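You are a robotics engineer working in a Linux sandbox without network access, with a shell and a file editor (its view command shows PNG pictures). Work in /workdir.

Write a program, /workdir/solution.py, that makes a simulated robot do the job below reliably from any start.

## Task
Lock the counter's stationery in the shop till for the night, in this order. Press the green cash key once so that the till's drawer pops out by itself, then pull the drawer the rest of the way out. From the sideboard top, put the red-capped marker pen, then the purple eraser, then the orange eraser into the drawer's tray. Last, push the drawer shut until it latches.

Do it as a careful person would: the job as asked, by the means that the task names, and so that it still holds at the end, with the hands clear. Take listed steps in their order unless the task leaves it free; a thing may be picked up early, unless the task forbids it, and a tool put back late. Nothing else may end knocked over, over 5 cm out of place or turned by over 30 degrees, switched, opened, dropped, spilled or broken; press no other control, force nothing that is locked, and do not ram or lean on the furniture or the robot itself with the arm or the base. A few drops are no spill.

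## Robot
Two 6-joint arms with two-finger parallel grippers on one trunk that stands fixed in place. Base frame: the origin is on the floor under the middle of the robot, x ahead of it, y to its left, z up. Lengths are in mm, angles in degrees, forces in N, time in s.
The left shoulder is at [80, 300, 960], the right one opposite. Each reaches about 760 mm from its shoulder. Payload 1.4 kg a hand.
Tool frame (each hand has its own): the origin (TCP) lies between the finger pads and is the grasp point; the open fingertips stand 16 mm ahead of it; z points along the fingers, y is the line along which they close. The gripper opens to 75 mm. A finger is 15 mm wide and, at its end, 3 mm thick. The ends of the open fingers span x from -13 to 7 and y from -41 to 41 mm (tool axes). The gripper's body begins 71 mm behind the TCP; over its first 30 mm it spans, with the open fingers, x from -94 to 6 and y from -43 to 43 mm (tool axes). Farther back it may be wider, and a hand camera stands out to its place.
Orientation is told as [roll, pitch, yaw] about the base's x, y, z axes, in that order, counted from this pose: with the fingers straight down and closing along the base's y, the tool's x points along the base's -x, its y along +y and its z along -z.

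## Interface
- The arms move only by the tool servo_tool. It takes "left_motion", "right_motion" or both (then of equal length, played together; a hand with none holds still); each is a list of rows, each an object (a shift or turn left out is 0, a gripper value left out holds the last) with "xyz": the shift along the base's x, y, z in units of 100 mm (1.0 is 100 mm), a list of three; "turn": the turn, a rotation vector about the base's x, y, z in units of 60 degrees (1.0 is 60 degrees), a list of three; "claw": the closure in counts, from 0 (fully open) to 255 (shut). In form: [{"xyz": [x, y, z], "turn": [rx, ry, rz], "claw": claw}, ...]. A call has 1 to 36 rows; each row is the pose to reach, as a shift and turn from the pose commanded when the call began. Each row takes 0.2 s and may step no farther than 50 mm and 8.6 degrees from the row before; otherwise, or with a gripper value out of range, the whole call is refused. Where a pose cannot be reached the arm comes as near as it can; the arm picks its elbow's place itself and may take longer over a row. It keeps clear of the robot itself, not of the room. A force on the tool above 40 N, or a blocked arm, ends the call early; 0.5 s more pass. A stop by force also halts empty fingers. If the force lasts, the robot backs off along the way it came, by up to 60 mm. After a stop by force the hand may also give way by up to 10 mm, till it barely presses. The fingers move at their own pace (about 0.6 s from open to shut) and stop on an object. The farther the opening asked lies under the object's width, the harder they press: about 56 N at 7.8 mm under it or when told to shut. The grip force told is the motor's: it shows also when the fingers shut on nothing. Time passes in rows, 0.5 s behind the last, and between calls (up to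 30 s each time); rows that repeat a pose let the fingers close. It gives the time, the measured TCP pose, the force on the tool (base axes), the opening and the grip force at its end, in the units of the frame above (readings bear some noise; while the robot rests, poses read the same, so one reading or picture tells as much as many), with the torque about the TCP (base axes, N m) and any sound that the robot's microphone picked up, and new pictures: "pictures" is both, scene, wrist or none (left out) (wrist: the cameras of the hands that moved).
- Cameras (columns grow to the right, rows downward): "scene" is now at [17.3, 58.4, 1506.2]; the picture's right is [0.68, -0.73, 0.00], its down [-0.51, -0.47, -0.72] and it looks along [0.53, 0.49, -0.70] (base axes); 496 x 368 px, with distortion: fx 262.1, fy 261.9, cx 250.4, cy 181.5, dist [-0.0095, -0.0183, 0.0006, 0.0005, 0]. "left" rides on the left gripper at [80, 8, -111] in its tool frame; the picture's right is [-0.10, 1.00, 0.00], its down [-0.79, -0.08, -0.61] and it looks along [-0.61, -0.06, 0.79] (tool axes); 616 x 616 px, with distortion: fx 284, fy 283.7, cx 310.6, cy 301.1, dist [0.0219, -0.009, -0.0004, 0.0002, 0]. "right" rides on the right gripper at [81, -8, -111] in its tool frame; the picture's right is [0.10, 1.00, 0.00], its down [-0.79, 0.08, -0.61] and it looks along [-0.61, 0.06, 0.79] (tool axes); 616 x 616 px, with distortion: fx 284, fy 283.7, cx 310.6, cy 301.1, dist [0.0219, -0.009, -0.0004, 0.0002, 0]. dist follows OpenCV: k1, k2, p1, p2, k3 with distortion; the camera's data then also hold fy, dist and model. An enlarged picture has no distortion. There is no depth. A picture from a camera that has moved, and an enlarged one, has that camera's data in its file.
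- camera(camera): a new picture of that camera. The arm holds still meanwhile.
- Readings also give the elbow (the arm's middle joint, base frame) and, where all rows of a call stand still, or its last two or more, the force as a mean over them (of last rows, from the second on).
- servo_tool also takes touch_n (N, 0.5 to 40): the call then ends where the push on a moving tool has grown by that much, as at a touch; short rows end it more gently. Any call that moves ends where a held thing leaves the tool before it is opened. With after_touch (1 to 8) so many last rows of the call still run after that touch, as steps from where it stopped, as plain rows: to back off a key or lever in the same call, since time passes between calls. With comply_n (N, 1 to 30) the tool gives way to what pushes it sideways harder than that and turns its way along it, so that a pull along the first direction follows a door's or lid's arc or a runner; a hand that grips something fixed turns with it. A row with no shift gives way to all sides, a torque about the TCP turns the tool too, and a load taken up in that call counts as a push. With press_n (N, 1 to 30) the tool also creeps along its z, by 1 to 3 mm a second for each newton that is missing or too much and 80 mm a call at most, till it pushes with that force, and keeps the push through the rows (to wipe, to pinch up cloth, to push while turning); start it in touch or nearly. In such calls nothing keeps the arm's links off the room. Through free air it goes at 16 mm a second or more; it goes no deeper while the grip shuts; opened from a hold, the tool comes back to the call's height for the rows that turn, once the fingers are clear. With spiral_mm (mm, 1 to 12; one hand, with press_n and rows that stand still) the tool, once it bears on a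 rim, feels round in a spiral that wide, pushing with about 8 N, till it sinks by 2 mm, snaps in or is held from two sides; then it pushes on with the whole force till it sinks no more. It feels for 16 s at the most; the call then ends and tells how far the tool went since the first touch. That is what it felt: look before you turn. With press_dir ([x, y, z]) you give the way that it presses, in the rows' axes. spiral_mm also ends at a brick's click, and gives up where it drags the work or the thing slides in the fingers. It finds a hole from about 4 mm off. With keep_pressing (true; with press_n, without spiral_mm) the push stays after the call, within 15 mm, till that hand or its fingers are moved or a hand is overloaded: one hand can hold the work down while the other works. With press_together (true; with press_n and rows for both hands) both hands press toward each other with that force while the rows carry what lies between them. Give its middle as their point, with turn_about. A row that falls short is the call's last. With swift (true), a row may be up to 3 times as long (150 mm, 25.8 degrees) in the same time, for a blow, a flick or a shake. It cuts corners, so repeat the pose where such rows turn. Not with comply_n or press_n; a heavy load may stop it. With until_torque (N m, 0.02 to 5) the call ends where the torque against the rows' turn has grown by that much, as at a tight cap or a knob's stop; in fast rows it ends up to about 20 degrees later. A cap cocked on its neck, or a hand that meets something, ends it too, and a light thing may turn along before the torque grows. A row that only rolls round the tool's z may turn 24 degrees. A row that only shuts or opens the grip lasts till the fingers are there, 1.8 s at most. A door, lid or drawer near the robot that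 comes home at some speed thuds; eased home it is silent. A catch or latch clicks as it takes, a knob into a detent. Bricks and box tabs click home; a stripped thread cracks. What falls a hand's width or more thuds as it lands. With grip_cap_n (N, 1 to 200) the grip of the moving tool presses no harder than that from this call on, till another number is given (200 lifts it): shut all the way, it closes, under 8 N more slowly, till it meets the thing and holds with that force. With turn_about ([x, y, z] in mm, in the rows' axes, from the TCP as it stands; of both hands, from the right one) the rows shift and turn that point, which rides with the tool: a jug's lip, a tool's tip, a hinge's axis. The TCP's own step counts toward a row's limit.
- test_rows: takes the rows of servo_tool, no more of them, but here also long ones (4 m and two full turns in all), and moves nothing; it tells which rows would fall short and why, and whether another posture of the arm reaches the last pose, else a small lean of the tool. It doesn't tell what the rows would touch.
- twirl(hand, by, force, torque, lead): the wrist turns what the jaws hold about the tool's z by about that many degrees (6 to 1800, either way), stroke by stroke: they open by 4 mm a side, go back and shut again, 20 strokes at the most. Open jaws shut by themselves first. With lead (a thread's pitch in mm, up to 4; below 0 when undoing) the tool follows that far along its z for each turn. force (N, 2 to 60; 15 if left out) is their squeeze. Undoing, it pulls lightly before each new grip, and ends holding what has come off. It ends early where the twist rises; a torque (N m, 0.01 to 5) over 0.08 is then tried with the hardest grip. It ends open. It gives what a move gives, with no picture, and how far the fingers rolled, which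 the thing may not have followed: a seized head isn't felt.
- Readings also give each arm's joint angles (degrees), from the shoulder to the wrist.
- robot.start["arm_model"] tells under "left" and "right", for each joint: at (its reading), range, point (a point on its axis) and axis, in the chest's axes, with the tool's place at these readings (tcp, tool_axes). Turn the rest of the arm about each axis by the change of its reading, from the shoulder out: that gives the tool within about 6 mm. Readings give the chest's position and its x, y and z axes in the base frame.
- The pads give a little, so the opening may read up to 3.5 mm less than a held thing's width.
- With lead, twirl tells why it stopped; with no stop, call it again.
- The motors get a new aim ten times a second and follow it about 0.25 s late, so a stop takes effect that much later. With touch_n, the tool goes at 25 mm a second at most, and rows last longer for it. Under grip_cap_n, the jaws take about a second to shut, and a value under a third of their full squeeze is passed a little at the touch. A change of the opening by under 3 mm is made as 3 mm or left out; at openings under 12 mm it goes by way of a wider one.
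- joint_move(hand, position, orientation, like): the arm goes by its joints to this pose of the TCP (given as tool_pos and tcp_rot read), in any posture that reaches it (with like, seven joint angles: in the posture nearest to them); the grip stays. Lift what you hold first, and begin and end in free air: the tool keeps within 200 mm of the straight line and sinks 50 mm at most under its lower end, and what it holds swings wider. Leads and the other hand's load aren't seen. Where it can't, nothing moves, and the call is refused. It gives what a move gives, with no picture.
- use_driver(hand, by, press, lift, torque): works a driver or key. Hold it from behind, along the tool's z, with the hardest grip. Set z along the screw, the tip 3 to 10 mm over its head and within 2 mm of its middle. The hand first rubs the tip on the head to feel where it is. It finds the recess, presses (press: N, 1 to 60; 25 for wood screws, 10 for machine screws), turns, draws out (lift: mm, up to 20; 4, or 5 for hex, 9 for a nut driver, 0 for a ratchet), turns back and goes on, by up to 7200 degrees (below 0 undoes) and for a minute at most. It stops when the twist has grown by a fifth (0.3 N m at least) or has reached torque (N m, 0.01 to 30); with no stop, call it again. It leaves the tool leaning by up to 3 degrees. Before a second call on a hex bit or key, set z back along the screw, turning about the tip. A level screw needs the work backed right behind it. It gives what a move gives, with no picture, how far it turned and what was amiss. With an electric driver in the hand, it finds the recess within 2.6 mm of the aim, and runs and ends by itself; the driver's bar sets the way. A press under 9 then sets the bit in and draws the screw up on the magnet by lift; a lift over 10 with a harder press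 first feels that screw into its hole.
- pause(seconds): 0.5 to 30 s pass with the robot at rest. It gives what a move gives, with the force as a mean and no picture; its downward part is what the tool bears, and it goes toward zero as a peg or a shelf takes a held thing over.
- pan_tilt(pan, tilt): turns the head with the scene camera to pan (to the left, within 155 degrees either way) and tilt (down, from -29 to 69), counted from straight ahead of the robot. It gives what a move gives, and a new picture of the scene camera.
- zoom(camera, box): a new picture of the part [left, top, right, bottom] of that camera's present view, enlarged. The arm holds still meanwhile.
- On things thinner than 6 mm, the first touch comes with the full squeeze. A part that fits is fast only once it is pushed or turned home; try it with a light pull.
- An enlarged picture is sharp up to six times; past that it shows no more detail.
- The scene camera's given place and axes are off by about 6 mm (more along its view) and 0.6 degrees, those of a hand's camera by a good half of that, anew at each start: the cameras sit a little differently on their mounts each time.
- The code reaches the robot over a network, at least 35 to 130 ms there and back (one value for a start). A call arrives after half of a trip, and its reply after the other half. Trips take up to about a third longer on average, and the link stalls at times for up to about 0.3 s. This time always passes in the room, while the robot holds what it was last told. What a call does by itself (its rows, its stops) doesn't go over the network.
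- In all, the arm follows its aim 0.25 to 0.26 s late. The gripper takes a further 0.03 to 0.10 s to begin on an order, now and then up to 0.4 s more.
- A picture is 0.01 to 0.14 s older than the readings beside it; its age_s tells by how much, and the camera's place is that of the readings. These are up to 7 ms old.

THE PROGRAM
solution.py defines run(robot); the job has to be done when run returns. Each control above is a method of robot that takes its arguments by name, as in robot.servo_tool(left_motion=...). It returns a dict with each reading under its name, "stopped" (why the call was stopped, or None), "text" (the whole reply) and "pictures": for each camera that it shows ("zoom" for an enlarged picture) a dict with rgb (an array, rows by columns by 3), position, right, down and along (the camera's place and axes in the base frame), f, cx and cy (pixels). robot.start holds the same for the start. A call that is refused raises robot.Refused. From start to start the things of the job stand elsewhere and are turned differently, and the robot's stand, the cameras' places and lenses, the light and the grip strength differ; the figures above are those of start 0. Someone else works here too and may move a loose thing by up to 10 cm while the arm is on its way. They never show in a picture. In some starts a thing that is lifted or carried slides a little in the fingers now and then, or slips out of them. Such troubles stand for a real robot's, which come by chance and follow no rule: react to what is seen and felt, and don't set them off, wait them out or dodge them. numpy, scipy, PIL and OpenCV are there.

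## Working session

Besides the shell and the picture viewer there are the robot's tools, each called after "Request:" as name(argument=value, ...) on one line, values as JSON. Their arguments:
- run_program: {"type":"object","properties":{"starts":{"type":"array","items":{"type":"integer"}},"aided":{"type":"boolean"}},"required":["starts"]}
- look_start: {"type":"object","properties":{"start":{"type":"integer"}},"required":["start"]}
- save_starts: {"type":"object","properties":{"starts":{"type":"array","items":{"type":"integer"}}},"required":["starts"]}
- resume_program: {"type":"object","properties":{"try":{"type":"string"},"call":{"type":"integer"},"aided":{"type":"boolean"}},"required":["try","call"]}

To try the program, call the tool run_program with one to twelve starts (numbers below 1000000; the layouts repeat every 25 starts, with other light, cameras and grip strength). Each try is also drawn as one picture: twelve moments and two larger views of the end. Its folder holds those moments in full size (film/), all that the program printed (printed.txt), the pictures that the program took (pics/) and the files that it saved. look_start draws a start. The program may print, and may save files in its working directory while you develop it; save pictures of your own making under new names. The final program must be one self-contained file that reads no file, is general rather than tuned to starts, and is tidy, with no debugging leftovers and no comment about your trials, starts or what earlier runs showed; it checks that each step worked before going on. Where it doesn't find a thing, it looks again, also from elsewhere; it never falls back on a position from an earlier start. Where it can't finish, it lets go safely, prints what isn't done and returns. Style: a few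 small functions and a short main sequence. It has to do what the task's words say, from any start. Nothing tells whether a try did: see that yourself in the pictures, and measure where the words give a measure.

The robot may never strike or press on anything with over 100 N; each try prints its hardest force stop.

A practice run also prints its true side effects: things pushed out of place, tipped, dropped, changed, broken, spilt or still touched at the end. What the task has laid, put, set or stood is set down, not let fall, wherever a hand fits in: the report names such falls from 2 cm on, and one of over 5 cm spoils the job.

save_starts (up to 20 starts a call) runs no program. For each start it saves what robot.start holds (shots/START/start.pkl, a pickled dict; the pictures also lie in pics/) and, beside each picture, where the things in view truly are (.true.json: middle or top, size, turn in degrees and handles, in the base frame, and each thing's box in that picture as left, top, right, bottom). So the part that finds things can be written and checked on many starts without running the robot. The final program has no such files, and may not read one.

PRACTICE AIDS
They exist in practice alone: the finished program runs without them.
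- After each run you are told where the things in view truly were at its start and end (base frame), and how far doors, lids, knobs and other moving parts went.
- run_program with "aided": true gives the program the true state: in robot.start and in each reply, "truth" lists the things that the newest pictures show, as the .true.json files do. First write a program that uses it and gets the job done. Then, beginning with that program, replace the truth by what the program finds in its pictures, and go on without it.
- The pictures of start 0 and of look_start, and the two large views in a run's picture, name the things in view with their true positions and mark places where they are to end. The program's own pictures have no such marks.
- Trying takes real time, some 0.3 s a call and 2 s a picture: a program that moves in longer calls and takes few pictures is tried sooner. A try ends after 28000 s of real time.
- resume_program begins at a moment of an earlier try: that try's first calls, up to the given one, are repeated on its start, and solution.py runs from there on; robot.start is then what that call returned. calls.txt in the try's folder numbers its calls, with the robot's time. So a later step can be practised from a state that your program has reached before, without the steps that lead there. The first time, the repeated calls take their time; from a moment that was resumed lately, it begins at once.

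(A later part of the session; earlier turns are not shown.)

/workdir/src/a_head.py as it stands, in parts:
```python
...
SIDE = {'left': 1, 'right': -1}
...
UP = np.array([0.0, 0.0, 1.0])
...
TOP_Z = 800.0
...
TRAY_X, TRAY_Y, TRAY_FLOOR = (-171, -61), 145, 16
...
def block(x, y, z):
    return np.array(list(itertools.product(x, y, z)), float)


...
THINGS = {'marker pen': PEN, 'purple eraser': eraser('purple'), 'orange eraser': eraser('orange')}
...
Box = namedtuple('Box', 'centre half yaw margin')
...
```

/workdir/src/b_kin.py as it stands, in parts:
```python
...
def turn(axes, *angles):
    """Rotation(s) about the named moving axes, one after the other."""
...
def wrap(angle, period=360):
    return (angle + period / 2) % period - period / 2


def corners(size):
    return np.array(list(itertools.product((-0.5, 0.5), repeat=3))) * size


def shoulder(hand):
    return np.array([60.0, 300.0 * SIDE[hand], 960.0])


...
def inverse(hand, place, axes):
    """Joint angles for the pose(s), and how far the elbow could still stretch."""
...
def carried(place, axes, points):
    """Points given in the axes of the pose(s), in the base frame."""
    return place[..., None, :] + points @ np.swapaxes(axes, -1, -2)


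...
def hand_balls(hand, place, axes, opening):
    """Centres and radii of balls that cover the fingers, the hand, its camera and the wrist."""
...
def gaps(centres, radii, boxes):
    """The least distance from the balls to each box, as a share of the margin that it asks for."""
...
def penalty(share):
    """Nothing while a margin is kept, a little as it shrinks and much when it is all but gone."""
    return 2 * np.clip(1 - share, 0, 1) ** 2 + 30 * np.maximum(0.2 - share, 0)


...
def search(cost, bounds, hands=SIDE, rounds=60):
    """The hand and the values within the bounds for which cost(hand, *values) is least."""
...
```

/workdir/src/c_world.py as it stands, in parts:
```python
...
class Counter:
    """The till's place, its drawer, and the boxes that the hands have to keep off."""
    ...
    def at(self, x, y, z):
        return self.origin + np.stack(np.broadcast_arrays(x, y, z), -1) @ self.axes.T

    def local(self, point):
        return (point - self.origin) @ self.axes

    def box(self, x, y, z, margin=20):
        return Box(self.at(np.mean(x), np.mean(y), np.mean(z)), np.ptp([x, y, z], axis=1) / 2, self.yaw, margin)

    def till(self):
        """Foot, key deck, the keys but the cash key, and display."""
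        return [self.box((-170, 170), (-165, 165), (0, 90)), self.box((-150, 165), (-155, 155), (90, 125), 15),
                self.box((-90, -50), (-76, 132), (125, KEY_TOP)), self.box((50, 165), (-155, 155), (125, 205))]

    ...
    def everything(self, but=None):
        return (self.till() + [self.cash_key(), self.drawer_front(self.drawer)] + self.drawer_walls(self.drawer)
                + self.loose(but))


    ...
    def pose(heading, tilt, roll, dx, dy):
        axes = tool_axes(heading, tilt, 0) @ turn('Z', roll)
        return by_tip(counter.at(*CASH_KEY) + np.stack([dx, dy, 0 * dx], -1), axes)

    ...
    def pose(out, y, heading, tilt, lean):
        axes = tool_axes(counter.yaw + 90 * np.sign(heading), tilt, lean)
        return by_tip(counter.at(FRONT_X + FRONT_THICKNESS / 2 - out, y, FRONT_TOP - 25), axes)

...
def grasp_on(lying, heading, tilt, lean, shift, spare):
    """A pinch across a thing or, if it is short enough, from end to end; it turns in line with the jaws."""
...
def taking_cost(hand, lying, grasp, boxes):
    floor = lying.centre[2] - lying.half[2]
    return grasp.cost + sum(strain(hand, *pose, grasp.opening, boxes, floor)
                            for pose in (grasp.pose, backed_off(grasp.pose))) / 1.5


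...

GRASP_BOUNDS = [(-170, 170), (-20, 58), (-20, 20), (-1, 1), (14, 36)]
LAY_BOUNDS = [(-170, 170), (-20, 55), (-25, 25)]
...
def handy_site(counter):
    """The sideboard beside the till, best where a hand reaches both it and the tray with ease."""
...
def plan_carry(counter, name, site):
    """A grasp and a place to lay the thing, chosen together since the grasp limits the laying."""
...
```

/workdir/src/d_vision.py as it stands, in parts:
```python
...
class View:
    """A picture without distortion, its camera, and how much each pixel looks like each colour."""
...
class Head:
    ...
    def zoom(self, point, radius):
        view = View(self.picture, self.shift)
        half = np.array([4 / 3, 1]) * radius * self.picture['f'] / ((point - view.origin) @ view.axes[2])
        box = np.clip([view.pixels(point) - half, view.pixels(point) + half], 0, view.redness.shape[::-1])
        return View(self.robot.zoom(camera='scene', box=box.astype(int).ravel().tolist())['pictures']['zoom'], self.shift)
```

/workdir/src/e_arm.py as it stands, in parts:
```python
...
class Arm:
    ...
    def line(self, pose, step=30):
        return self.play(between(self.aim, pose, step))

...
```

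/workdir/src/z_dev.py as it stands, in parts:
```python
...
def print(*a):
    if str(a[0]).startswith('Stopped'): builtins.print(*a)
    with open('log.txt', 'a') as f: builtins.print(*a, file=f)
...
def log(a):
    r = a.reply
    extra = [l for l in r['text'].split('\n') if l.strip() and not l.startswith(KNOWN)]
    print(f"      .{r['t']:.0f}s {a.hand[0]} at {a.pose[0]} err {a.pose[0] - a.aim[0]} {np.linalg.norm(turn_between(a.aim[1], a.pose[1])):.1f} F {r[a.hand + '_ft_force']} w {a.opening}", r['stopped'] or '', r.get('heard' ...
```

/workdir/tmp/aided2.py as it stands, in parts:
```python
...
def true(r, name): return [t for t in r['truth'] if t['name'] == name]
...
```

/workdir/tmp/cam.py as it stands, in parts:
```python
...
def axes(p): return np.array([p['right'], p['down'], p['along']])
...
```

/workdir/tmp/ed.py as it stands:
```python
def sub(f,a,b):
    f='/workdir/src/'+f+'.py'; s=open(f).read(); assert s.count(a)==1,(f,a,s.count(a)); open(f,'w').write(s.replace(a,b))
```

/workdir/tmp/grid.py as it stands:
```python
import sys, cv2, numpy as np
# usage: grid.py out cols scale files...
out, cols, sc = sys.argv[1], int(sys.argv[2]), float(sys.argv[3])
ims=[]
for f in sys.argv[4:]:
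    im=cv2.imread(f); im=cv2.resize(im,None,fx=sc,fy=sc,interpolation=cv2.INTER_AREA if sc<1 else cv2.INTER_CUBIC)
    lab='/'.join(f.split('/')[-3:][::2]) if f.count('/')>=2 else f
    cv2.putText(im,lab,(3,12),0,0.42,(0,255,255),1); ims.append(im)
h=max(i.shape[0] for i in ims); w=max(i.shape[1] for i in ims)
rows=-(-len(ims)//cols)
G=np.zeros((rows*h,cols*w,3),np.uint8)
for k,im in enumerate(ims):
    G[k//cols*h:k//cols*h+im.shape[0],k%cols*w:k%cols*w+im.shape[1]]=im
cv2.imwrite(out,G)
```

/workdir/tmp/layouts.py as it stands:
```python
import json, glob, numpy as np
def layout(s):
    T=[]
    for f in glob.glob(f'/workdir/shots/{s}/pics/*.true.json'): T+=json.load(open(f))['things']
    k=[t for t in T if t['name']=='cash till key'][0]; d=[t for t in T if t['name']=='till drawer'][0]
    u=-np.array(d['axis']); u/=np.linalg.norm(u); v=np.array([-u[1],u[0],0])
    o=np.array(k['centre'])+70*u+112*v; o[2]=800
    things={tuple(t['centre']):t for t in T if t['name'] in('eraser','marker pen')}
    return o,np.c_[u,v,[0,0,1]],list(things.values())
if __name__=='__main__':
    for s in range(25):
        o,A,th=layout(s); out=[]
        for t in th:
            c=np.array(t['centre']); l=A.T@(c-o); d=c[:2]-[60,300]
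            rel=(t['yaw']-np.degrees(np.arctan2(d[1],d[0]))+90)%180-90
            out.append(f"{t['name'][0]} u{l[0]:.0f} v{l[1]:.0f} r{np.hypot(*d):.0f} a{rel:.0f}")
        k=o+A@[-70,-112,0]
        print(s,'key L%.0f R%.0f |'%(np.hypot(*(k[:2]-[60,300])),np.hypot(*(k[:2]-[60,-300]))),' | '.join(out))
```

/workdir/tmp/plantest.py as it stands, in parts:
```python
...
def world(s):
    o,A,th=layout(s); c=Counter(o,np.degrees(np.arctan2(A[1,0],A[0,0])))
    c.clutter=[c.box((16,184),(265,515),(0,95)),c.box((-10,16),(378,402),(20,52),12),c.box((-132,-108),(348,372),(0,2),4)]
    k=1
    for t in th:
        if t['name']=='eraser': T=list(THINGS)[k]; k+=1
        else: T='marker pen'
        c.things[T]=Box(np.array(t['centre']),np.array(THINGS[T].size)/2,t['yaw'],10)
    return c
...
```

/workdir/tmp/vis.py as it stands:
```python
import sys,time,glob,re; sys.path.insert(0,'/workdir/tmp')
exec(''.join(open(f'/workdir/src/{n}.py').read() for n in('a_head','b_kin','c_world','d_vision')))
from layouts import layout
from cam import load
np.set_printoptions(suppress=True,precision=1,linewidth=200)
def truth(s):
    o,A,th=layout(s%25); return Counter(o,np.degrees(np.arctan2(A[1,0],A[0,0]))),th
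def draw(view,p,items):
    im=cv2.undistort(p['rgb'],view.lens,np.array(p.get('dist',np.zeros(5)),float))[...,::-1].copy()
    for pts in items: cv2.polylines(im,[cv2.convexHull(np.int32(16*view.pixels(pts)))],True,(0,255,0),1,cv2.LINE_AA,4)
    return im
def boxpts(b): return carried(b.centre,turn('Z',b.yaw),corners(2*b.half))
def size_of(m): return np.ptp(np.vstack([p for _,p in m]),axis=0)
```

View /workdir/tmp/g.png

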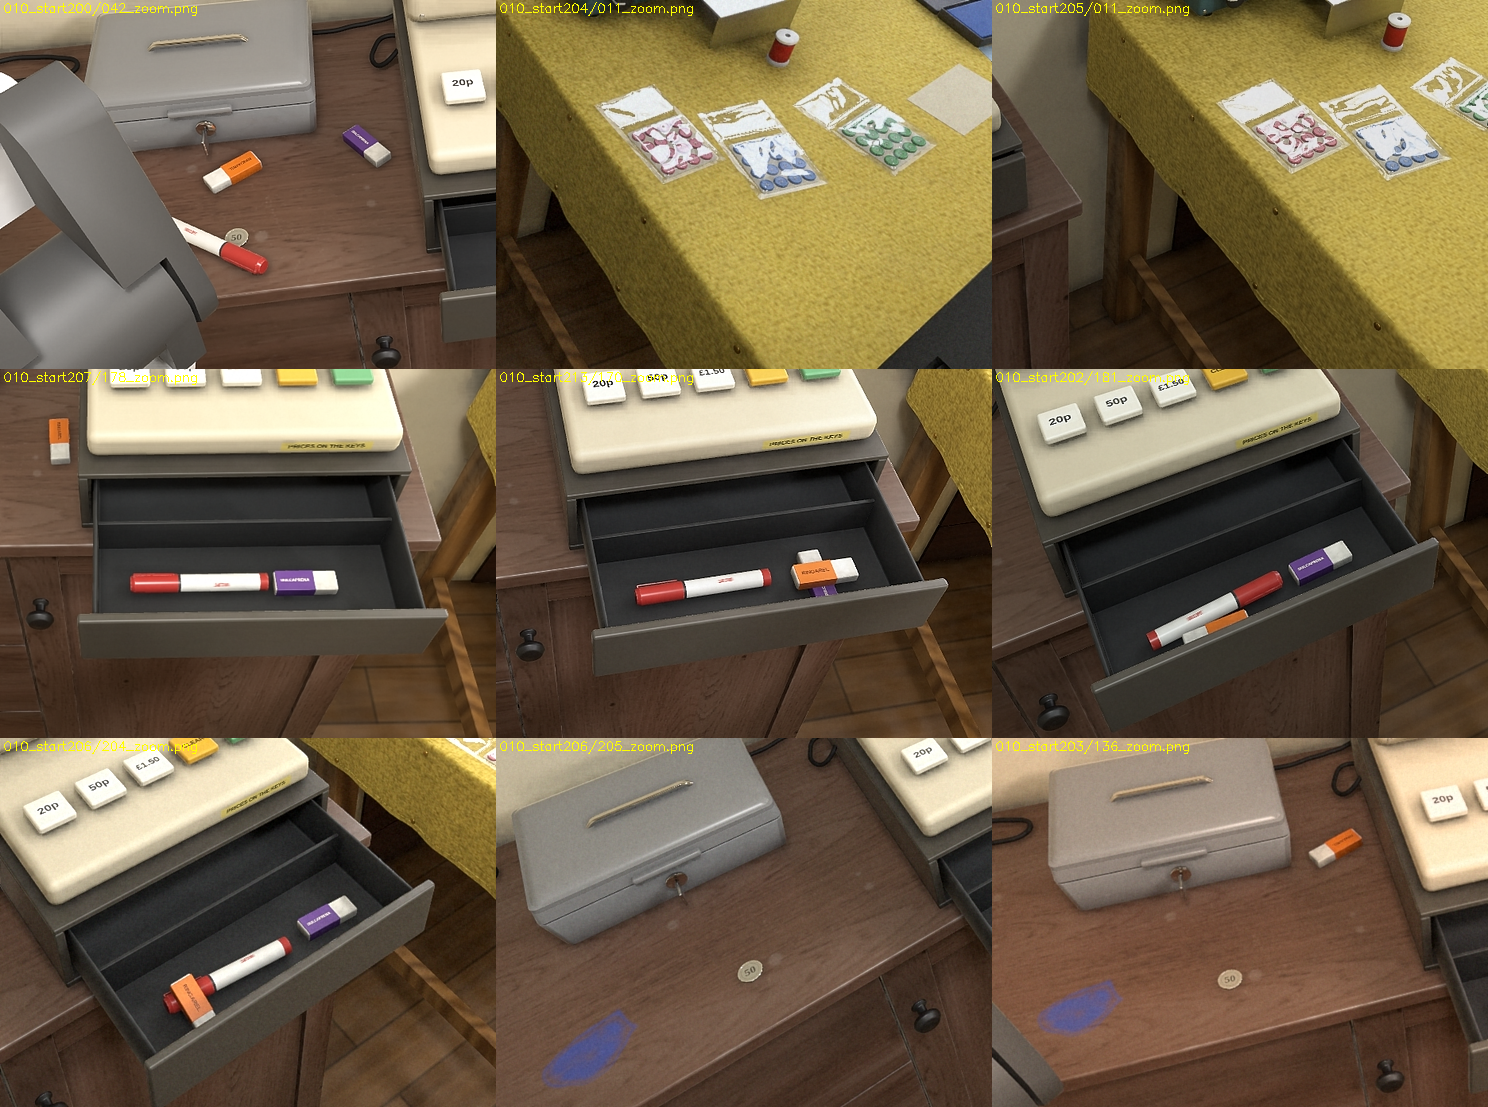

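```bash
cd /workdir
grep -v '^      \.' runs/010_start203/log.txt | grep -A14 'CARRY orange' | grep -v 'travel\|seen marker\|seen purple' | cut -c1-150 | head -24; grep -v '^      \.' runs/010_start211/log.txt | grep -B3 -A7 'CARRY marker' | grep 'seen marker\|close_in'; ls runs/010_start203/pics/*left.png | tail -5 | xargs; python3 tmp/grid.py tmp/g.png 4 0.6 $(ls runs/010_start203/pics/*left.png | tail -5 | head -4) $(ls runs/010_start206/pics/*left.png | sed -n '10,13p')
```

```text
CARRY orange eraser Plan(cost=np.float64(16.663996409172906), hand='left', values=array([ -38.5,   27.9,   11.1,    0. ,   33. , -273.6,  -16.4, -133.
  detour Plan(cost=np.float64(11.305060038978684), hand='left', values=array([ -38.5,   27.8,   11.3,    0. ,   32. , -118.8,  253.8,    3.3,   27.8, 
   close_in 85 (array([ 8.2,  4. , -4.5]), np.float64(-1.3), np.float64(0.41))
   close_in 40 None
SURVEY drawer 149.0
   seen orange eraser [ 31.5 220.1   6. ] 160 0.9 base [579.2 499.2 806. ]
CARRY orange eraser Plan(cost=np.float64(13.43287171877095), hand='left', values=array([ -38.6,   27.8,   11.4,    0. ,   31. , -258.9, -100.4,  -47.2
   close_in 85 None
   touched 24.623898093984053 [ 0.5  1.6 15.4] width 0.0
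SURVEY drawer 149.0
   seen orange eraser [ -1.5 222.2   6. ] 159 0.91 base [554.7 477.1 806. ]
CARRY orange eraser Plan(cost=np.float64(5.185542662744886), hand='left', values=array([ -10.5,   46.9,    7.8,   -0.3,   20.2, -265. , -101.6,  -44.5
   close_in 85 (array([6.8, 9.5, 5.1]), np.float64(-0.2), np.float64(0.86))
   close_in 40 (array([6.4, 5.5, 4.4]), np.float64(-1.1), np.float64(0.73))
   touched 1.7858213011877524 [ 9.9 -1.2  3.2] width 21.1
   laid 4.957793677184782 [ 2.8 -1.8  5. ]
SURVEY drawer 148.0
   seen orange eraser [-250.5  -94.2   22. ] 136 0.88 base [607.   77.8 822. ]
PUSH Plan(cost=np.float64(0.1486068974037571), hand='left', values=array([ 0. ,  0. , 57.4,  0. ]))
   pushed 13.299554685126404 True
   seen marker pen [-124.1  326.1    9. ] -119 0.91 base [385.5 397.1 809. ]
   close_in 85 (array([-3.3,  0.4,  6.5]), np.float64(-1.8), np.float64(0.92))
   close_in 40 None
   seen marker pen [-103.5  293.8    9. ] -122 0.92 base [422.9 388.7 809. ]
   close_in 85 (array([-3. , -0.2,  7.5]), np.float64(-1.7), np.float64(0.92))
   close_in 40 (array([-3.8, -0.5,  8.1]), np.float64(-1.7), np.float64(0.91))
runs/010_start203/pics/140_left.png runs/010_start203/pics/142_left.png runs/010_start203/pics/150_left.png runs/010_start203/pics/166_left.png runs/010_start203/pics/168_left.png
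```

View /workdir/tmp/g.png

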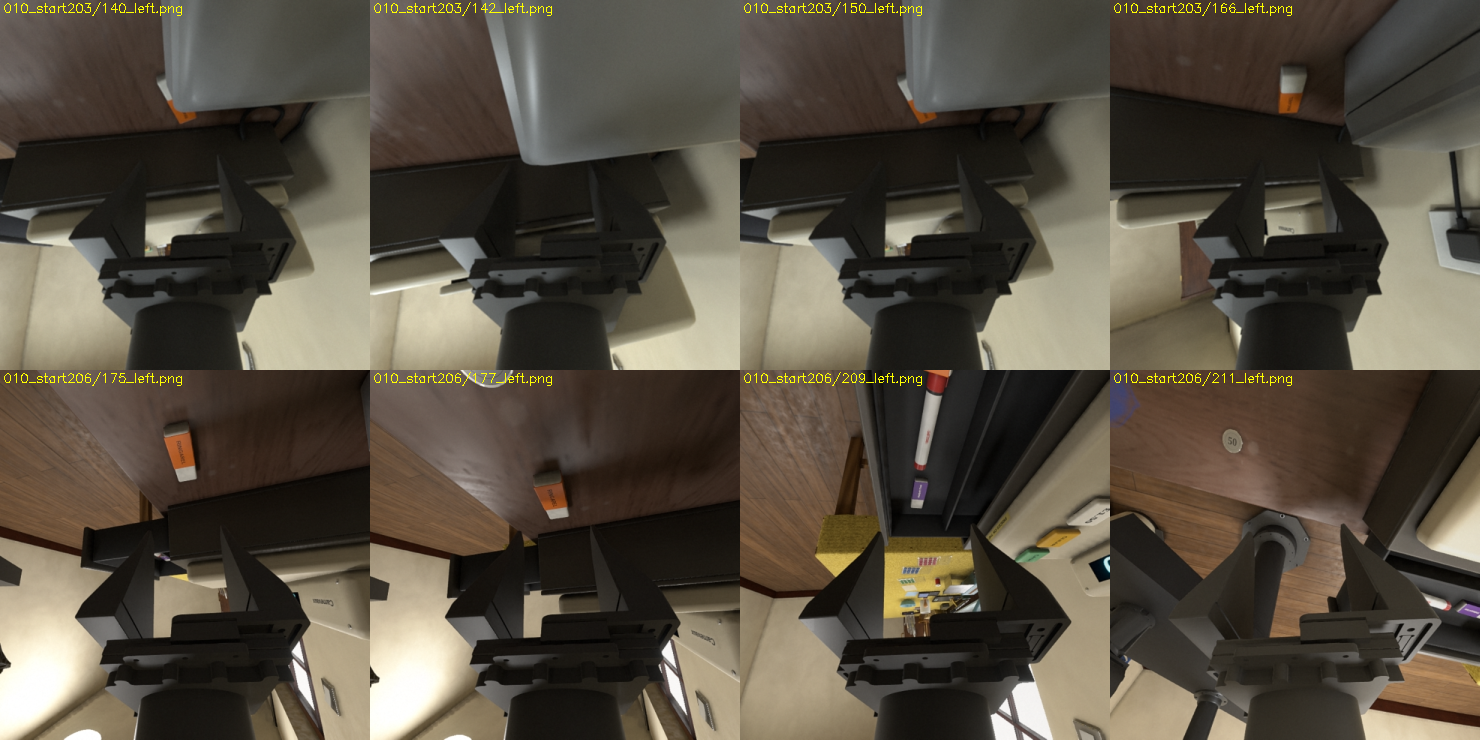

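```bash
cd /workdir; python3 - <<'E'
import sys; sys.path.insert(0,'/workdir/tmp')
from ed import sub
sub('a_head',"PARKED = np.array([85, -10, 90, 80, 0, 0])","PARKED = np.array([128, 15, 72, 82, 0, 0])")
sub('c_world',"""    outline = np.array(list(itertools.product(np.linspace(-0.5, 0.5, 7), (-0.5, 0.5), (-0.5, 0.5))))
    size = np.stack(np.broadcast_arrays(along, width, height), -1)
    middle = pinch - turn('Z', heading)[..., 0] * offset[..., None]
    load = (carried(middle, turn('Z', heading), outline * size[..., None, :]) - pose[0][..., None, :]) @ axes
""","""    outline = block(np.linspace(-1, 1, 7), (-1, 1), (-1, 1)) * lying.half
    middle = pinch - turn('Z', heading)[..., 0] * offset[..., None]
    load = (carried(middle, turn('Z', heading + 90 * endwise), outline) - pose[0][..., None, :]) @ axes
""")
sub('c_world',"""    return ((fall / 10) ** 2 + penalty(gaps(load, 0, boxes) / 1.7).sum(-1)
""","""    footprints = [Box(box.centre, box.half + 30 * UP, box.yaw, box.margin + 10) for box in boxes]
    return ((fall / 10) ** 2 + penalty(gaps(load, 0, footprints)).sum(-1)
""")
E
cat > tmp/slots.py <<'E'
import sys
exec(open('/workdir/tmp/plantest.py').read().split("if __name__")[0])
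def site(c,px,py,wx,wy):
    m=np.mean(TRAY_X)-c.drawer
    return TOP_Z+TRAY_FLOOR,[(m-32,m+32),(-110,110)],lambda x,y:((x-m-px)/wx)**2+((y-py)/wy)**2
PREF={'A':[(0,-60,25,60),(25,90,25,60),(0,0,60,1e4)],
      'B':[(25,-60,25,60),(25,90,25,60),(0,0,60,1e4)],
      'C':[(0,60,25,60),(25,-90,25,60),(0,0,60,1e4)],
      'D':[(-25,0,18,1e4),(25,-70,25,60),(0,0,60,1e4)],
      'E':[(25,0,18,1e4),(-25,-70,25,60),(0,0,60,1e4)]}
for key in sys.argv[1]:
  tot=[]
  for s in map(int,sys.argv[2].split(',')):
    c=world(s); c.drawer=150; line=f'{key} {s:2}'
    for T,pref in zip(THINGS,PREF[key]):
        if T not in c.things: continue
        st=site(c,*pref); p=plan_carry(c,T,st); g=grasp_on(c.things[T],*p.values[:5]); v=p.values
        take=taking_cost(p.hand,c.things[T],g,c.everything(T)); lay=p.cost-take-st[2](*v[5:7]); tot.append((take,lay))
        line+=f' | {p.hand[0]} {take:4.1f} {lay:4.1f} {"E" if g.width>50 else " "} t{v[1]:2.0f}>{v[8]:2.0f} ({v[5]+266:3.0f},{v[6]:4.0f}) h{wrap(v[7]-c.yaw):4.0f} l{v[9]:3.0f}'
        c.things[T]=Box(c.at(*v[5:7],TRAY_FLOOR+THINGS[T].size[2]/2),np.array(THINGS[T].size)/2,v[7]+90*(g.width>50),10)
    if len(sys.argv)>3: print(line,flush=True)
  t=np.array(tot); print(key,'mean take %.2f lay %.2f'%tuple(t.mean(0)),'lay>3:',(t[:,1]>3).sum(),'sum>6:',(t.sum(1)>6).sum(),'of',len(t),flush=True)
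E
export OMP_NUM_THREADS=1 OPENBLAS_NUM_THREADS=1; (timeout 560 python3 tmp/slots.py ACE 1,2,6,7,8,9,11,12,13,14,18,22 > tmp/o1.txt &  timeout 560 python3 tmp/slots.py BD 1,2,6,7,8,9,11,12,13,14,18,22 > tmp/o2.txt; wait); cat tmp/o1.txt tmp/o2.txt
```

```text
A mean take 1.76 lay 1.36 lay>3: 7 sum>6: 5 of 35
C mean take 1.87 lay 1.73 lay>3: 6 sum>6: 8 of 35
E mean take 1.84 lay 1.54 lay>3: 3 sum>6: 5 of 35
B mean take 1.90 lay 1.41 lay>3: 3 sum>6: 5 of 35
D mean take 1.98 lay 1.19 lay>3: 1 sum>6: 4 of 35
```

```bash
cd /workdir; export OMP_NUM_THREADS=1 OPENBLAS_NUM_THREADS=1; (timeout 560 python3 tmp/slots.py D 0,1,2,3,4,5,6,7,8,9,10,11,12 v > tmp/o1.txt &  timeout 560 python3 tmp/slots.py D 13,14,15,16,17,18,19,20,21,22,23,24 v > tmp/o2.txt; wait); cat tmp/o1.txt tmp/o2.txt
```

```text
D  0 | l  3.3  0.4   t15>15 ( 12, -68) h -81 l  3
D  1 | l  0.0  0.6   t13>13 (-14,  45) h -96 l -8 | l  0.1  0.5   t28>29 ( 14, -70) h -84 l  5 | l  2.6  1.8   t49>32 ( 21,  12) h -92 l  4
D  2 | l  0.8  0.7   t44>45 (-14,  47) h -95 l -3 | r  1.8  0.7   t49>45 ( 13, -57) h  75 l  2 | l  2.3  2.6   t47>40 ( 27,  38) h -92 l 15
D  3 | l  0.4  0.6   t37>37 (-14,  46) h -98 l -6 | l  0.1  0.5   t27>29 ( 14, -66) h -84 l  4 | l 14.3  1.4   t30>20 ( 17,  16) h -98 l  5
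D  4 | l  0.3  0.6   t34>34 (-13,  48) h -96 l -4 | l  0.3  0.7   t43>44 ( 13, -66) h -74 l  0 | l  1.2  2.2   t47>32 ( 22,  16) h -92 l  8
D  5 | l  0.5  0.9   t46>48 (-10,  50) h -91 l -1 | l  2.3  3.0   t48>53 ( 20, -61) h -88 l 19 | l  1.7  3.3   t51>42 ( 27,  40) h -93 l 17
D  6 | l  0.0  0.6   t14>14 (-14,  47) h -96 l -8 | l  0.5  1.9   t10>29 ( 17, -36) h -90 l  9
D  7 | l  0.1  0.6   t30>30 (-14,  47) h -97 l -5 | l  3.5  0.7 E t47>46 ( 23, -41) h  -1 l -6 | l  5.8  0.6 E t53>42 ( 24,  43) h  -1 l  2
D  8 | r  2.4  0.9   t48>47 ( -9,  50) h  88 l  4 | r  0.6  0.4   t 6> 8 ( 13, -70) h  86 l -5 | r  8.1  2.7   t49>36 ( 22,  17) h  90 l -8
D  9 | l  0.4  0.8   t45>46 (-13,  49) h -94 l -3 | l  3.7  2.2 E t50>49 ( 16, -32) h -18 l-14 | l  0.4  2.7   t42>35 ( 27,  57) h -92 l 16
D 10 | l  0.0  0.6   t13>13 (-14, -10) h -96 l -8 | l  1.2  1.6   t-5>12 ( 18, -52) h -94 l  5 | l  0.1  0.3   t25>24 ( -0,  91) h   0 l  4
D 11 | l  0.1  0.6   t14>13 (-14,  47) h -96 l -7 | l  0.4  2.0   t10>29 ( 17, -39) h -90 l  9 | l  3.4  0.5 E t47>41 ( 23,  44) h  -2 l  1
D 12 | l  0.7  0.9   t46>48 (-10,  48) h -91 l -1 | l  0.4  3.2   t46>53 ( 20, -62) h -88 l 21 | l  3.4  0.9 E t50>44 ( 26,  59) h  -1 l -3
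D mean take 1.87 lay 1.25 lay>3: 3 sum>6: 3 of 36
D 13 | r  0.7  0.6   t45>45 (-15,  48) h  96 l  5 | r  1.7  0.3   t24>24 ( 13, -70) h -82 l  1 | l  6.1  0.8 E t52>48 ( 24,  60) h   0 l -6
D 14 | l  0.4  0.9   t46>48 ( -9,  50) h -91 l -1 | l  2.8  2.0 E t45>49 ( 24, -15) h  -7 l-11 | l  6.0  2.9   t55>40 ( 23,  69) h -91 l 12
D 15 | l  0.1  0.6   t13>12 (-14,  39) h -96 l -7 | l  1.9  0.5   t31>31 ( 14, -75) h -84 l  3 | l  4.9  1.6   t31>22 ( 22,   6) h -92 l 10
D 16 | l  0.1  0.6   t29>30 (-14,  47) h -97 l -5 | l  0.3  0.7   t40>43 ( 13, -66) h -73 l -0 | l  0.5  1.9   t41>29 ( 24,  17) h -92 l  9
D 17 | l  0.9  0.7   t43>45 (-14,  45) h -95 l -3 | r  3.3  0.1 E t49>38 ( 19, -61) h  -0 l  0 | l  0.3  2.7   t38>32 ( 27,  66) h -91 l 16
D 18 | l  0.4  0.6   t17>17 (-12,  47) h -97 l -3 | l  3.1  0.1 E t37>36 ( 19, -61) h  -0 l -0 | l  2.7  0.4 E t36>36 ( 20,  22) h  -5 l  1
D 19 | l  0.1  0.6   t26>26 (-14, -19) h -97 l -6 | l  2.1  1.4   t29>19 ( 21, -81) h -91 l  5
D 20 | l  0.0  0.4   t19>19 ( 13, -70) h -84 l  4 | l 20.0  1.7   t51>33 (  1,  59) h   5 l  7
D 21 | l  0.8  0.6   t45>44 (-15,  48) h -97 l -5 | l  0.2  0.9   t38>40 ( 16, -61) h -89 l 11 | l  2.4  2.2   t46>32 ( 23,  21) h -92 l  8
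D 22 | l  0.1  0.6   t29>29 (-14,  47) h -98 l -5 | l  0.3  1.1   t39>45 ( 17, -52) h -89 l 10 | l  3.6  2.0   t40>30 ( 21,  32) h -96 l  6
D 23 | l  0.4  0.7   t45>45 (-14,  49) h -95 l -4 | r  0.2  0.5   t35>31 ( 14, -70) h  84 l -3 | l  3.7  1.0 E t46>46 ( 24,  52) h  -6 l -6
D 24 | l  0.1  0.4   t27>25 ( 13, -70) h -82 l  2 | l 34.7  0.3   t24>20 (  6,  61) h -89 l  2
D mean take 3.17 lay 0.98 lay>3: 0 sum>6: 5 of 33
```

```bash
cd /workdir; cat tmp/layouts.py; cat > tmp/t.py <<'E'
exec(open('/workdir/tmp/plantest.py').read().split("if __name__")[0])
im=np.full((5*215,5*260,3),255,np.uint8)
for s in range(25):
    c=world(s); ox,oy=(s%5)*260,(s//5)*215
    P=lambda p:(lambda l:np.stack([ox+(560-l[...,1])*0.55,oy+(170-l[...,0])*0.55],-1))(c.local(p))
    for b,col in [(b,(0,0,0)) for b in c.till()[:1]+c.clutter]+[(b,(0,0,255) if 'pen' in n else (255,0,0)) for n,b in c.things.items()]:
        pts=P(carried(b.centre,turn('Z',b.yaw),corners(2*b.half))); pts[:,0]=np.minimum(pts[:,0],ox+255)
        cv2.polylines(im,[cv2.convexHull(np.int32(pts))],True,col,1)
    for n,b in c.things.items():
        h=min(SIDE,key=lambda h:np.linalg.norm(b.centre-shoulder(h))); d=(shoulder(h)-b.centre)*[1,1,0]; r=np.linalg.norm(d)
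        a,e=np.int32(P(b.centre)),np.int32(P(b.centre+d/r*45)); cv2.line(im,tuple(a),tuple(e),(0,160,0)); cv2.putText(im,f'{r:.0f}',tuple(e+[-10,10]),0,0.33,(0,110,0))
    cv2.putText(im,str(s),(ox+3,oy+16),0,0.6,(0,0,0),2)
cv2.imwrite('/workdir/tmp/g.png',im)
E
python3 tmp/t.py
```

```text
import json, glob, numpy as np
def layout(s):
    T=[]
    for f in glob.glob(f'/workdir/shots/{s}/pics/*.true.json'): T+=json.load(open(f))['things']
    k=[t for t in T if t['name']=='cash till key'][0]; d=[t for t in T if t['name']=='till drawer'][0]
    u=-np.array(d['axis']); u/=np.linalg.norm(u); v=np.array([-u[1],u[0],0])
    o=np.array(k['centre'])+70*u+112*v; o[2]=800
    things={tuple(t['centre']):t for t in T if t['name'] in('eraser','marker pen')}
    return o,np.c_[u,v,[0,0,1]],list(things.values())
if __name__=='__main__':
    for s in range(25):
        o,A,th=layout(s); out=[]
        for t in th:
            c=np.array(t['centre']); l=A.T@(c-o); d=c[:2]-[60,300]
            rel=(t['yaw']-np.degrees(np.arctan2(d[1],d[0]))+90)%180-90
            out.append(f"{t['name'][0]} u{l[0]:.0f} v{l[1]:.0f} r{np.hypot(*d):.0f} a{rel:.0f}")
        k=o+A@[-70,-112,0]
        print(s,'key L%.0f R%.0f |'%(np.hypot(*(k[:2]-[60,300])),np.hypot(*(k[:2]-[60,-300]))),' | '.join(out))
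```

View /workdir/tmp/g.png

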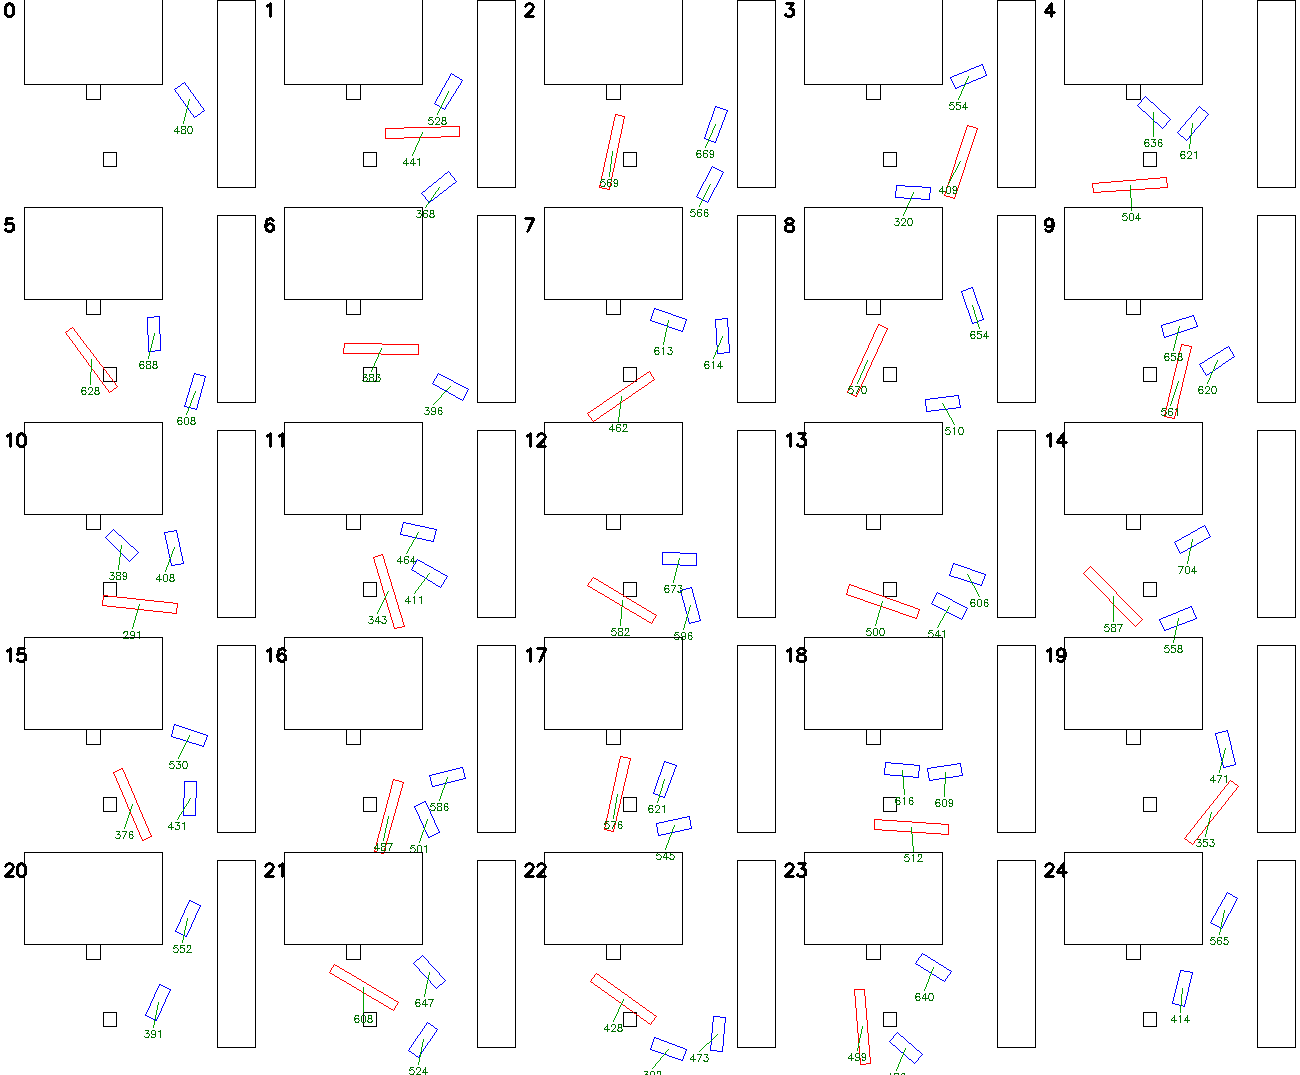

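```bash
cd /workdir; cat > tmp/t.py <<'E'
import json
exec(open('/workdir/tmp/vis.py').read())
seen=set()
for s in range(25):
  c,_=truth(s)
  for f in glob.glob(f'/workdir/shots/{s}/pics/*.true.json'):
    for t in json.load(open(f))['things']:
        if 'cash box' in t['name'] and t['name'] not in seen: seen.add(t['name']); print(s,t['name'],c.local(np.array(t['centre'])),{k:v for k,v in t.items() if k not in('name','centre')})
ims=[]
for run,n in(('010_start206','205_zoom'),('010_start209',None),('010_start203','136_zoom')):
    f=f'/workdir/runs/{run}/pics/{n}' if n else sorted(glob.glob(f'/workdir/runs/{run}/pics/*zoom.png'))[-1][:-4]
    p=load(f); L=open(f'/workdir/runs/{run}/log.txt').read(); v=[float(x) for x in re.findall(r'-?\d+\.?\d*',re.search('TILL.*',L).group())]
    c=Counter(np.array(v[:3]),v[3]); view=View(p)
    im=draw(view,p,[c.at(*block((16,184),(265,515),(z,)).T) for z in(0,85)]); ims.append(im)
cv2.imwrite('/workdir/tmp/g.png',np.hstack(ims))
E
grep -n 'def load' -A8 tmp/cam.py; python3 tmp/t.py
```

```text
4:def load(path):
5-    p = json.load(open(path.replace('.png', '.json')))
6-    p = {k: (np.array(v, float) if isinstance(v, list) else v) for k, v in p.items()}
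7-    p['rgb'] = cv2.imread(path)[:, :, ::-1].copy()
8-    return p
9-def axes(p): return np.array([p['right'], p['down'], p['along']])
10-def project(p, P):
11-    c = (np.asarray(P, float) - p['position']) @ axes(p).T
12-    x, y = c[..., 0] / c[..., 2], c[..., 1] / c[..., 2]
1 cash box lid [ 96.9 390.   76. ] {'handles': [[441.0, 610.0, 860.0]], 'moves': 'turns', 'axis': [-0.71, 0.71, 0.0], 'pivot': [563.0, 733.0, 854.0], 'now': -0.0, 'shut_open': [0.0, 105.0], 'box': [107, 201, 176, 224]}
1 cash box [ 99.7 390.   26. ] {'size': [250.0, 168.0, 53.0], 'yaw': -45.0, 'tilt': 0, 'foot_top_z': [800.0, 853.0], 'box': [172, 215, 178, 227]}
2 cash box key [  9. 389.  36.] {'handles': [[722.0, 220.0, 833.0]], 'moves': 'turns', 'axis': [1.0, 0.0, 0.0], 'pivot': [742.0, 220.0, 833.0], 'now': 0.0, 'shut_open': [0.0, 90.0]}Traceback (most recent call last):
  File "/workdir/tmp/t.py", line 12, in <module>
    p=load(f); L=open(f'/workdir/runs/{run}/log.txt').read(); v=[float(x) for x in re.findall(r'-?\d+\.?\d*',re.search('TILL.*',L).group())]
  File "/workdir/tmp/cam.py", line 5, in load
    p = json.load(open(path.replace('.png', '.json')))
                  ~~~~^^^^^^^^^^^^^^^^^^^^^^^^^^^^^^^
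FileNotFoundError: [Errno 2] No such file or directory: '/workdir/runs/010_start206/pics/205_zoom'
```

View /workdir/tmp/g.png

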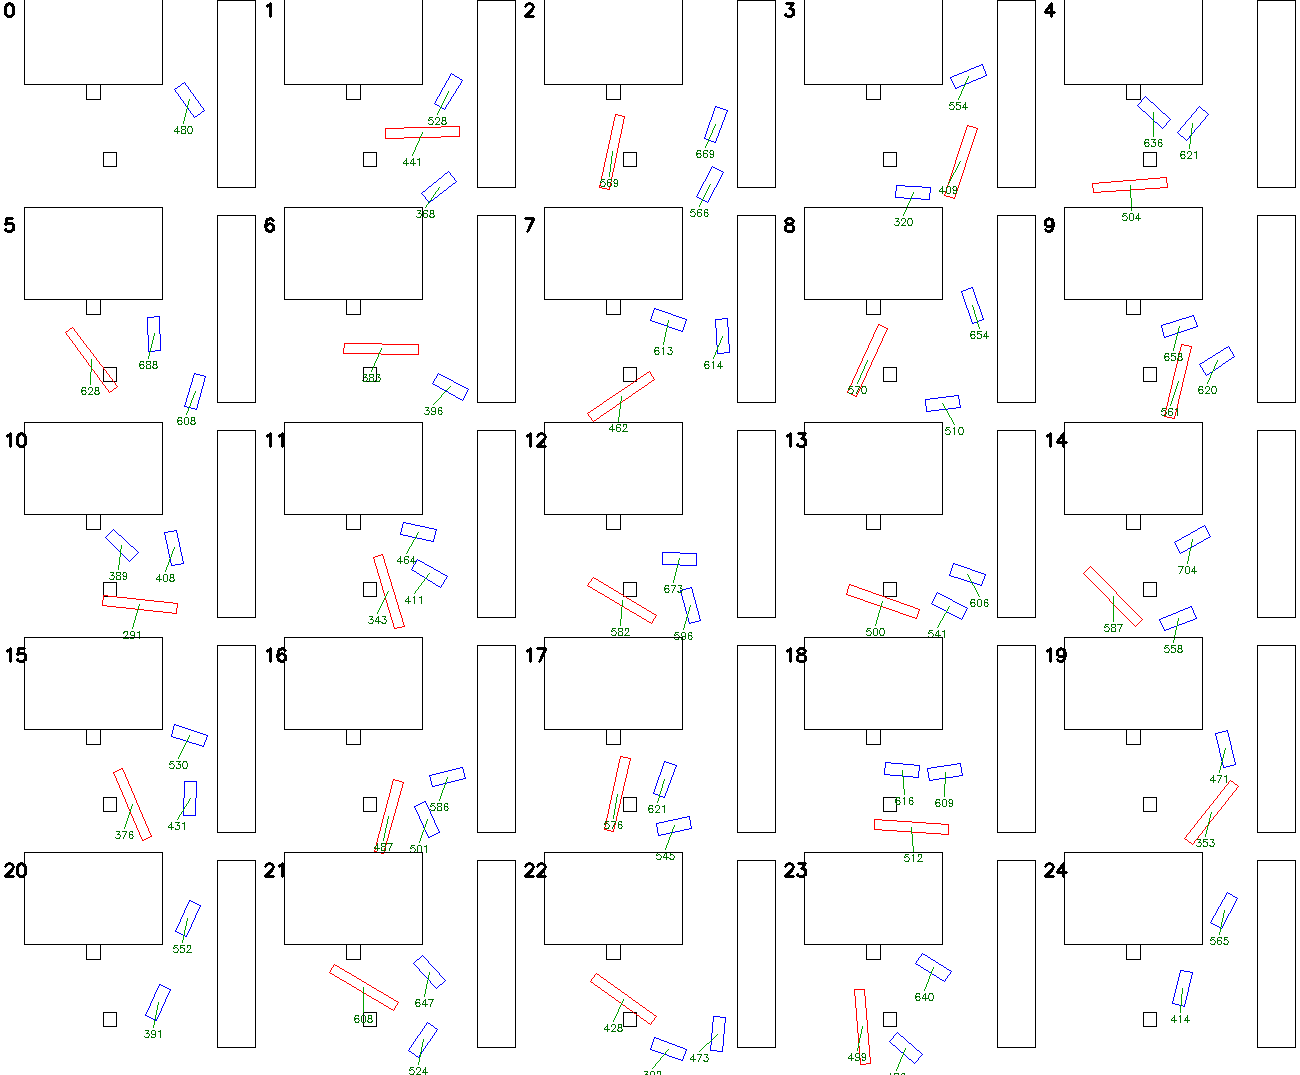

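```bash
cd /workdir; sed -i "s/p=load(f);/p=load(f+'.png');/" tmp/t.py; python3 tmp/t.py >/dev/null
```

```text
(no output)
```

View /workdir/tmp/g.png

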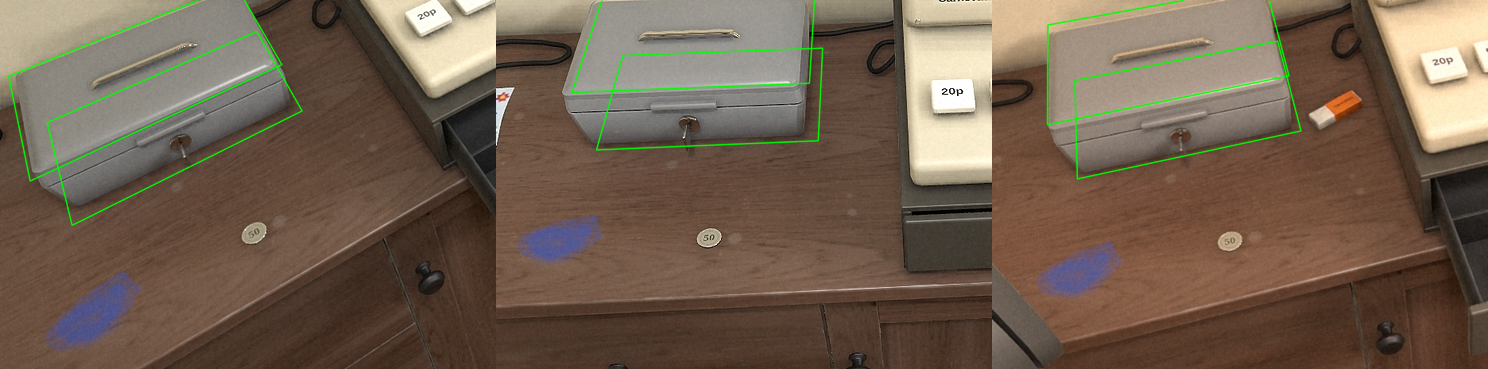

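```bash
cd /workdir; python3 - <<'E'
import sys; sys.path.insert(0,'/workdir/tmp')
from ed import sub
s=open('tmp/plantest.py').read().replace("c.box((16,184),(265,515),(0,95))","c.box((16,184),(265,515),(0,78)),c.box((80,120),(320,460),(0,102))"); open('tmp/plantest.py','w').write(s)
sub('c_world',"(-1, 1), (14, 36)]","(-1, 1), (10, 36)]")
E
cat > tmp/t.py <<'E'
exec(open('/workdir/tmp/plantest.py').read().split("if __name__")[0])
np.set_printoptions(precision=1)
for s in (3,20,24,15,8):
    c=world(s); c.drawer=150; T=max(c.things,key=lambda n:c.things[n].centre@c.axes[:,0]); ly=c.things[T]; c.things={T:ly}; boxes=c.everything(T)
    print(s,c.local(ly.centre),wrap(ly.yaw-c.yaw,180))
    res=[]
    for h0 in (-170,-110,-60,-30,-10,10,40):
        f=lambda hand,*v: taking_cost(hand,ly,grasp_on(ly,*v),boxes)
        p=search(f,[(c.yaw+h0,c.yaw+h0+(60 if h0<-100 else 30 if h0<-20 or h0>0 else 20))]+GRASP_BOUNDS[1:],['left' if s!=8 else 'right'])
        if p.cost<25:
            g=grasp_on(ly,*p.values); cen,rad=hand_balls(p.hand,*g.pose,g.opening); gp=gaps(cen,rad,boxes)*[b.margin for b in boxes]; j,st=inverse(p.hand,*g.pose)
            print(f'   {p.cost:.1f} own {g.cost:.1f} h {p.values[0]-c.yaw:.0f}',p.values[1:],f'open {g.opening:.0f} foot {gp[0]:.0f} deck {gp[1]:.0f} disp {gp[3]:.0f} box {gp[-4]:.0f} {gp[-3]:.0f} stretch {st:.0f}')
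    p=plan_carry(c,T,handy_site(c)); print('   full',p.cost,p.values[0]-c.yaw,p.values[1:])
E
python3 tmp/t.py
```

```text
3 [ 31.1 216.8   6. ] -67.0
   14.3 own 12.5 h -110 [18.8 16.5 -1.  35.5] open 75 foot 12 deck 4 disp 19 box 4 22 stretch 53
   5.5 own 3.0 h -79 [32.7 14.7 -0.1 31.5] open 62 foot 5 deck 3 disp 24 box 4 53 stretch 73
   19.6 own 3.8 h -60 [41.  11.3 -0.1 10.3] open 37 foot 4 deck 4 disp 50 box -8 59 stretch 102
   14.8 own 12.9 h 67 [  0.8 -19.9   0.5  35.5] open 75 foot 18 deck 3 disp 57 box 4 14 stretch 58
   full 5.513632191193088 -79.45160842486953 [ 32.5  14.7  -0.1  30.5 -57.6 305.2   9.9  32.5   1. ]
20 [ 63.6 218.2   6. ] -24.0
   22.8 own 2.6 h -30 [27.6 -5.4 -0.  10. ] open 36 foot 4 deck 4 disp 14 box -12 45 stretch 33
   14.5 own 6.8 h -6 [53.8  8.1 -0.9 10. ] open 44 foot 4 deck 6 disp 14 box 1 66 stretch 167
   14.5 own 6.8 h -7 [53.8  8.2 -0.9 10. ] open 44 foot 4 deck 6 disp 14 box 1 66 stretch 167
   full 14.690585237550456 -6.291632313438718 [ 53.8   8.1  -0.9  10.  -70.2 309.4  17.   48.8   3.6]
24 [ 77.8 225.3   6. ] -29.0
   21.2 own 12.2 h -82 [22.9  7.5 -0.5 35.7] open 75 foot 4 deck 3 disp 20 box -1 19 stretch 13
   22.4 own 2.8 h -30 [29.7 -2.8  0.4 10. ] open 33 foot 4 deck 6 disp 14 box -12 38 stretch 23
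   21.9 own 2.8 h -29 [29.3 -2.7  0.4 10. ] open 32 foot 4 deck 6 disp 14 box -11 38 stretch 23
   23.1 own 5.1 h -6 [28.  -2.4  0.6 10. ] open 48 foot 4 deck 11 disp 19 box -11 46 stretch 22
   full 21.925697995076135 -28.997311917132805 [ 29.3  -2.7   0.4  10.  -81.8 269.5 -39.5  29.3   0.2]
15 [  5.  216.1   6. ] 72.0
   5.1 own 2.9 h -110 [20.7  9.1 -0.8 30.6] open 54 foot 7 deck 4 disp 29 box 4 21 stretch 31
   3.9 own 2.4 h -88 [29.9  8.5 -0.  34.7] open 70 foot 10 deck 9 disp 14 box 4 64 stretch 58
   16.1 own 5.4 h -31 [53.2 -2.5 -0.3 36. ] open 75 foot 4 deck 6 disp 72 box -3 60 stretch 169
   16.7 own 5.1 h -30 [52.4 -2.9 -0.1 36. ] open 75 foot 3 deck 5 disp 68 box -3 59 stretch 166
   20.4 own 8.5 h -10 [53.8 -6.2 -0.8 35.9] open 75 foot -1 deck 8 disp 52 box 2 67 stretch 174
   7.3 own 5.6 h 40 [13.7 -7.6  0.6 35.8] open 75 foot 7 deck 9 disp 23 box 4 45 stretch 26
   4.2 own 2.5 h 57 [  1.8 -10.8   0.4  35.9] open 68 foot 21 deck 3 disp 51 box 4 28 stretch 29
   full 4.474458317110665 -96.6312632496867 [ 20.5   6.4  -0.8  34.7 -64.6 351.7 108.   20.5   0.8]
8 [  6. 210.   6.] 19.0
   8.2 own 6.1 h -0 [ 51.2 -14.5   0.1  10. ] open 45 foot 4 deck 25 disp 47 box 5 70 stretch 16
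   7.7 own 6.0 h 8 [ 48.9 -17.4   0.2  10. ] open 39 foot 4 deck 25 disp 51 box 9 73 stretch 16
   7.9 own 6.0 h 10 [ 48.3 -17.6   0.2  10. ] open 38 foot 4 deck 24 disp 52 box 9 73 stretch 15
   full 8.47408317615728 8.262387344487763 [  48.8  -17.3    0.2   10.  -145.   225.1  -36.    48.4   -1.7]
```

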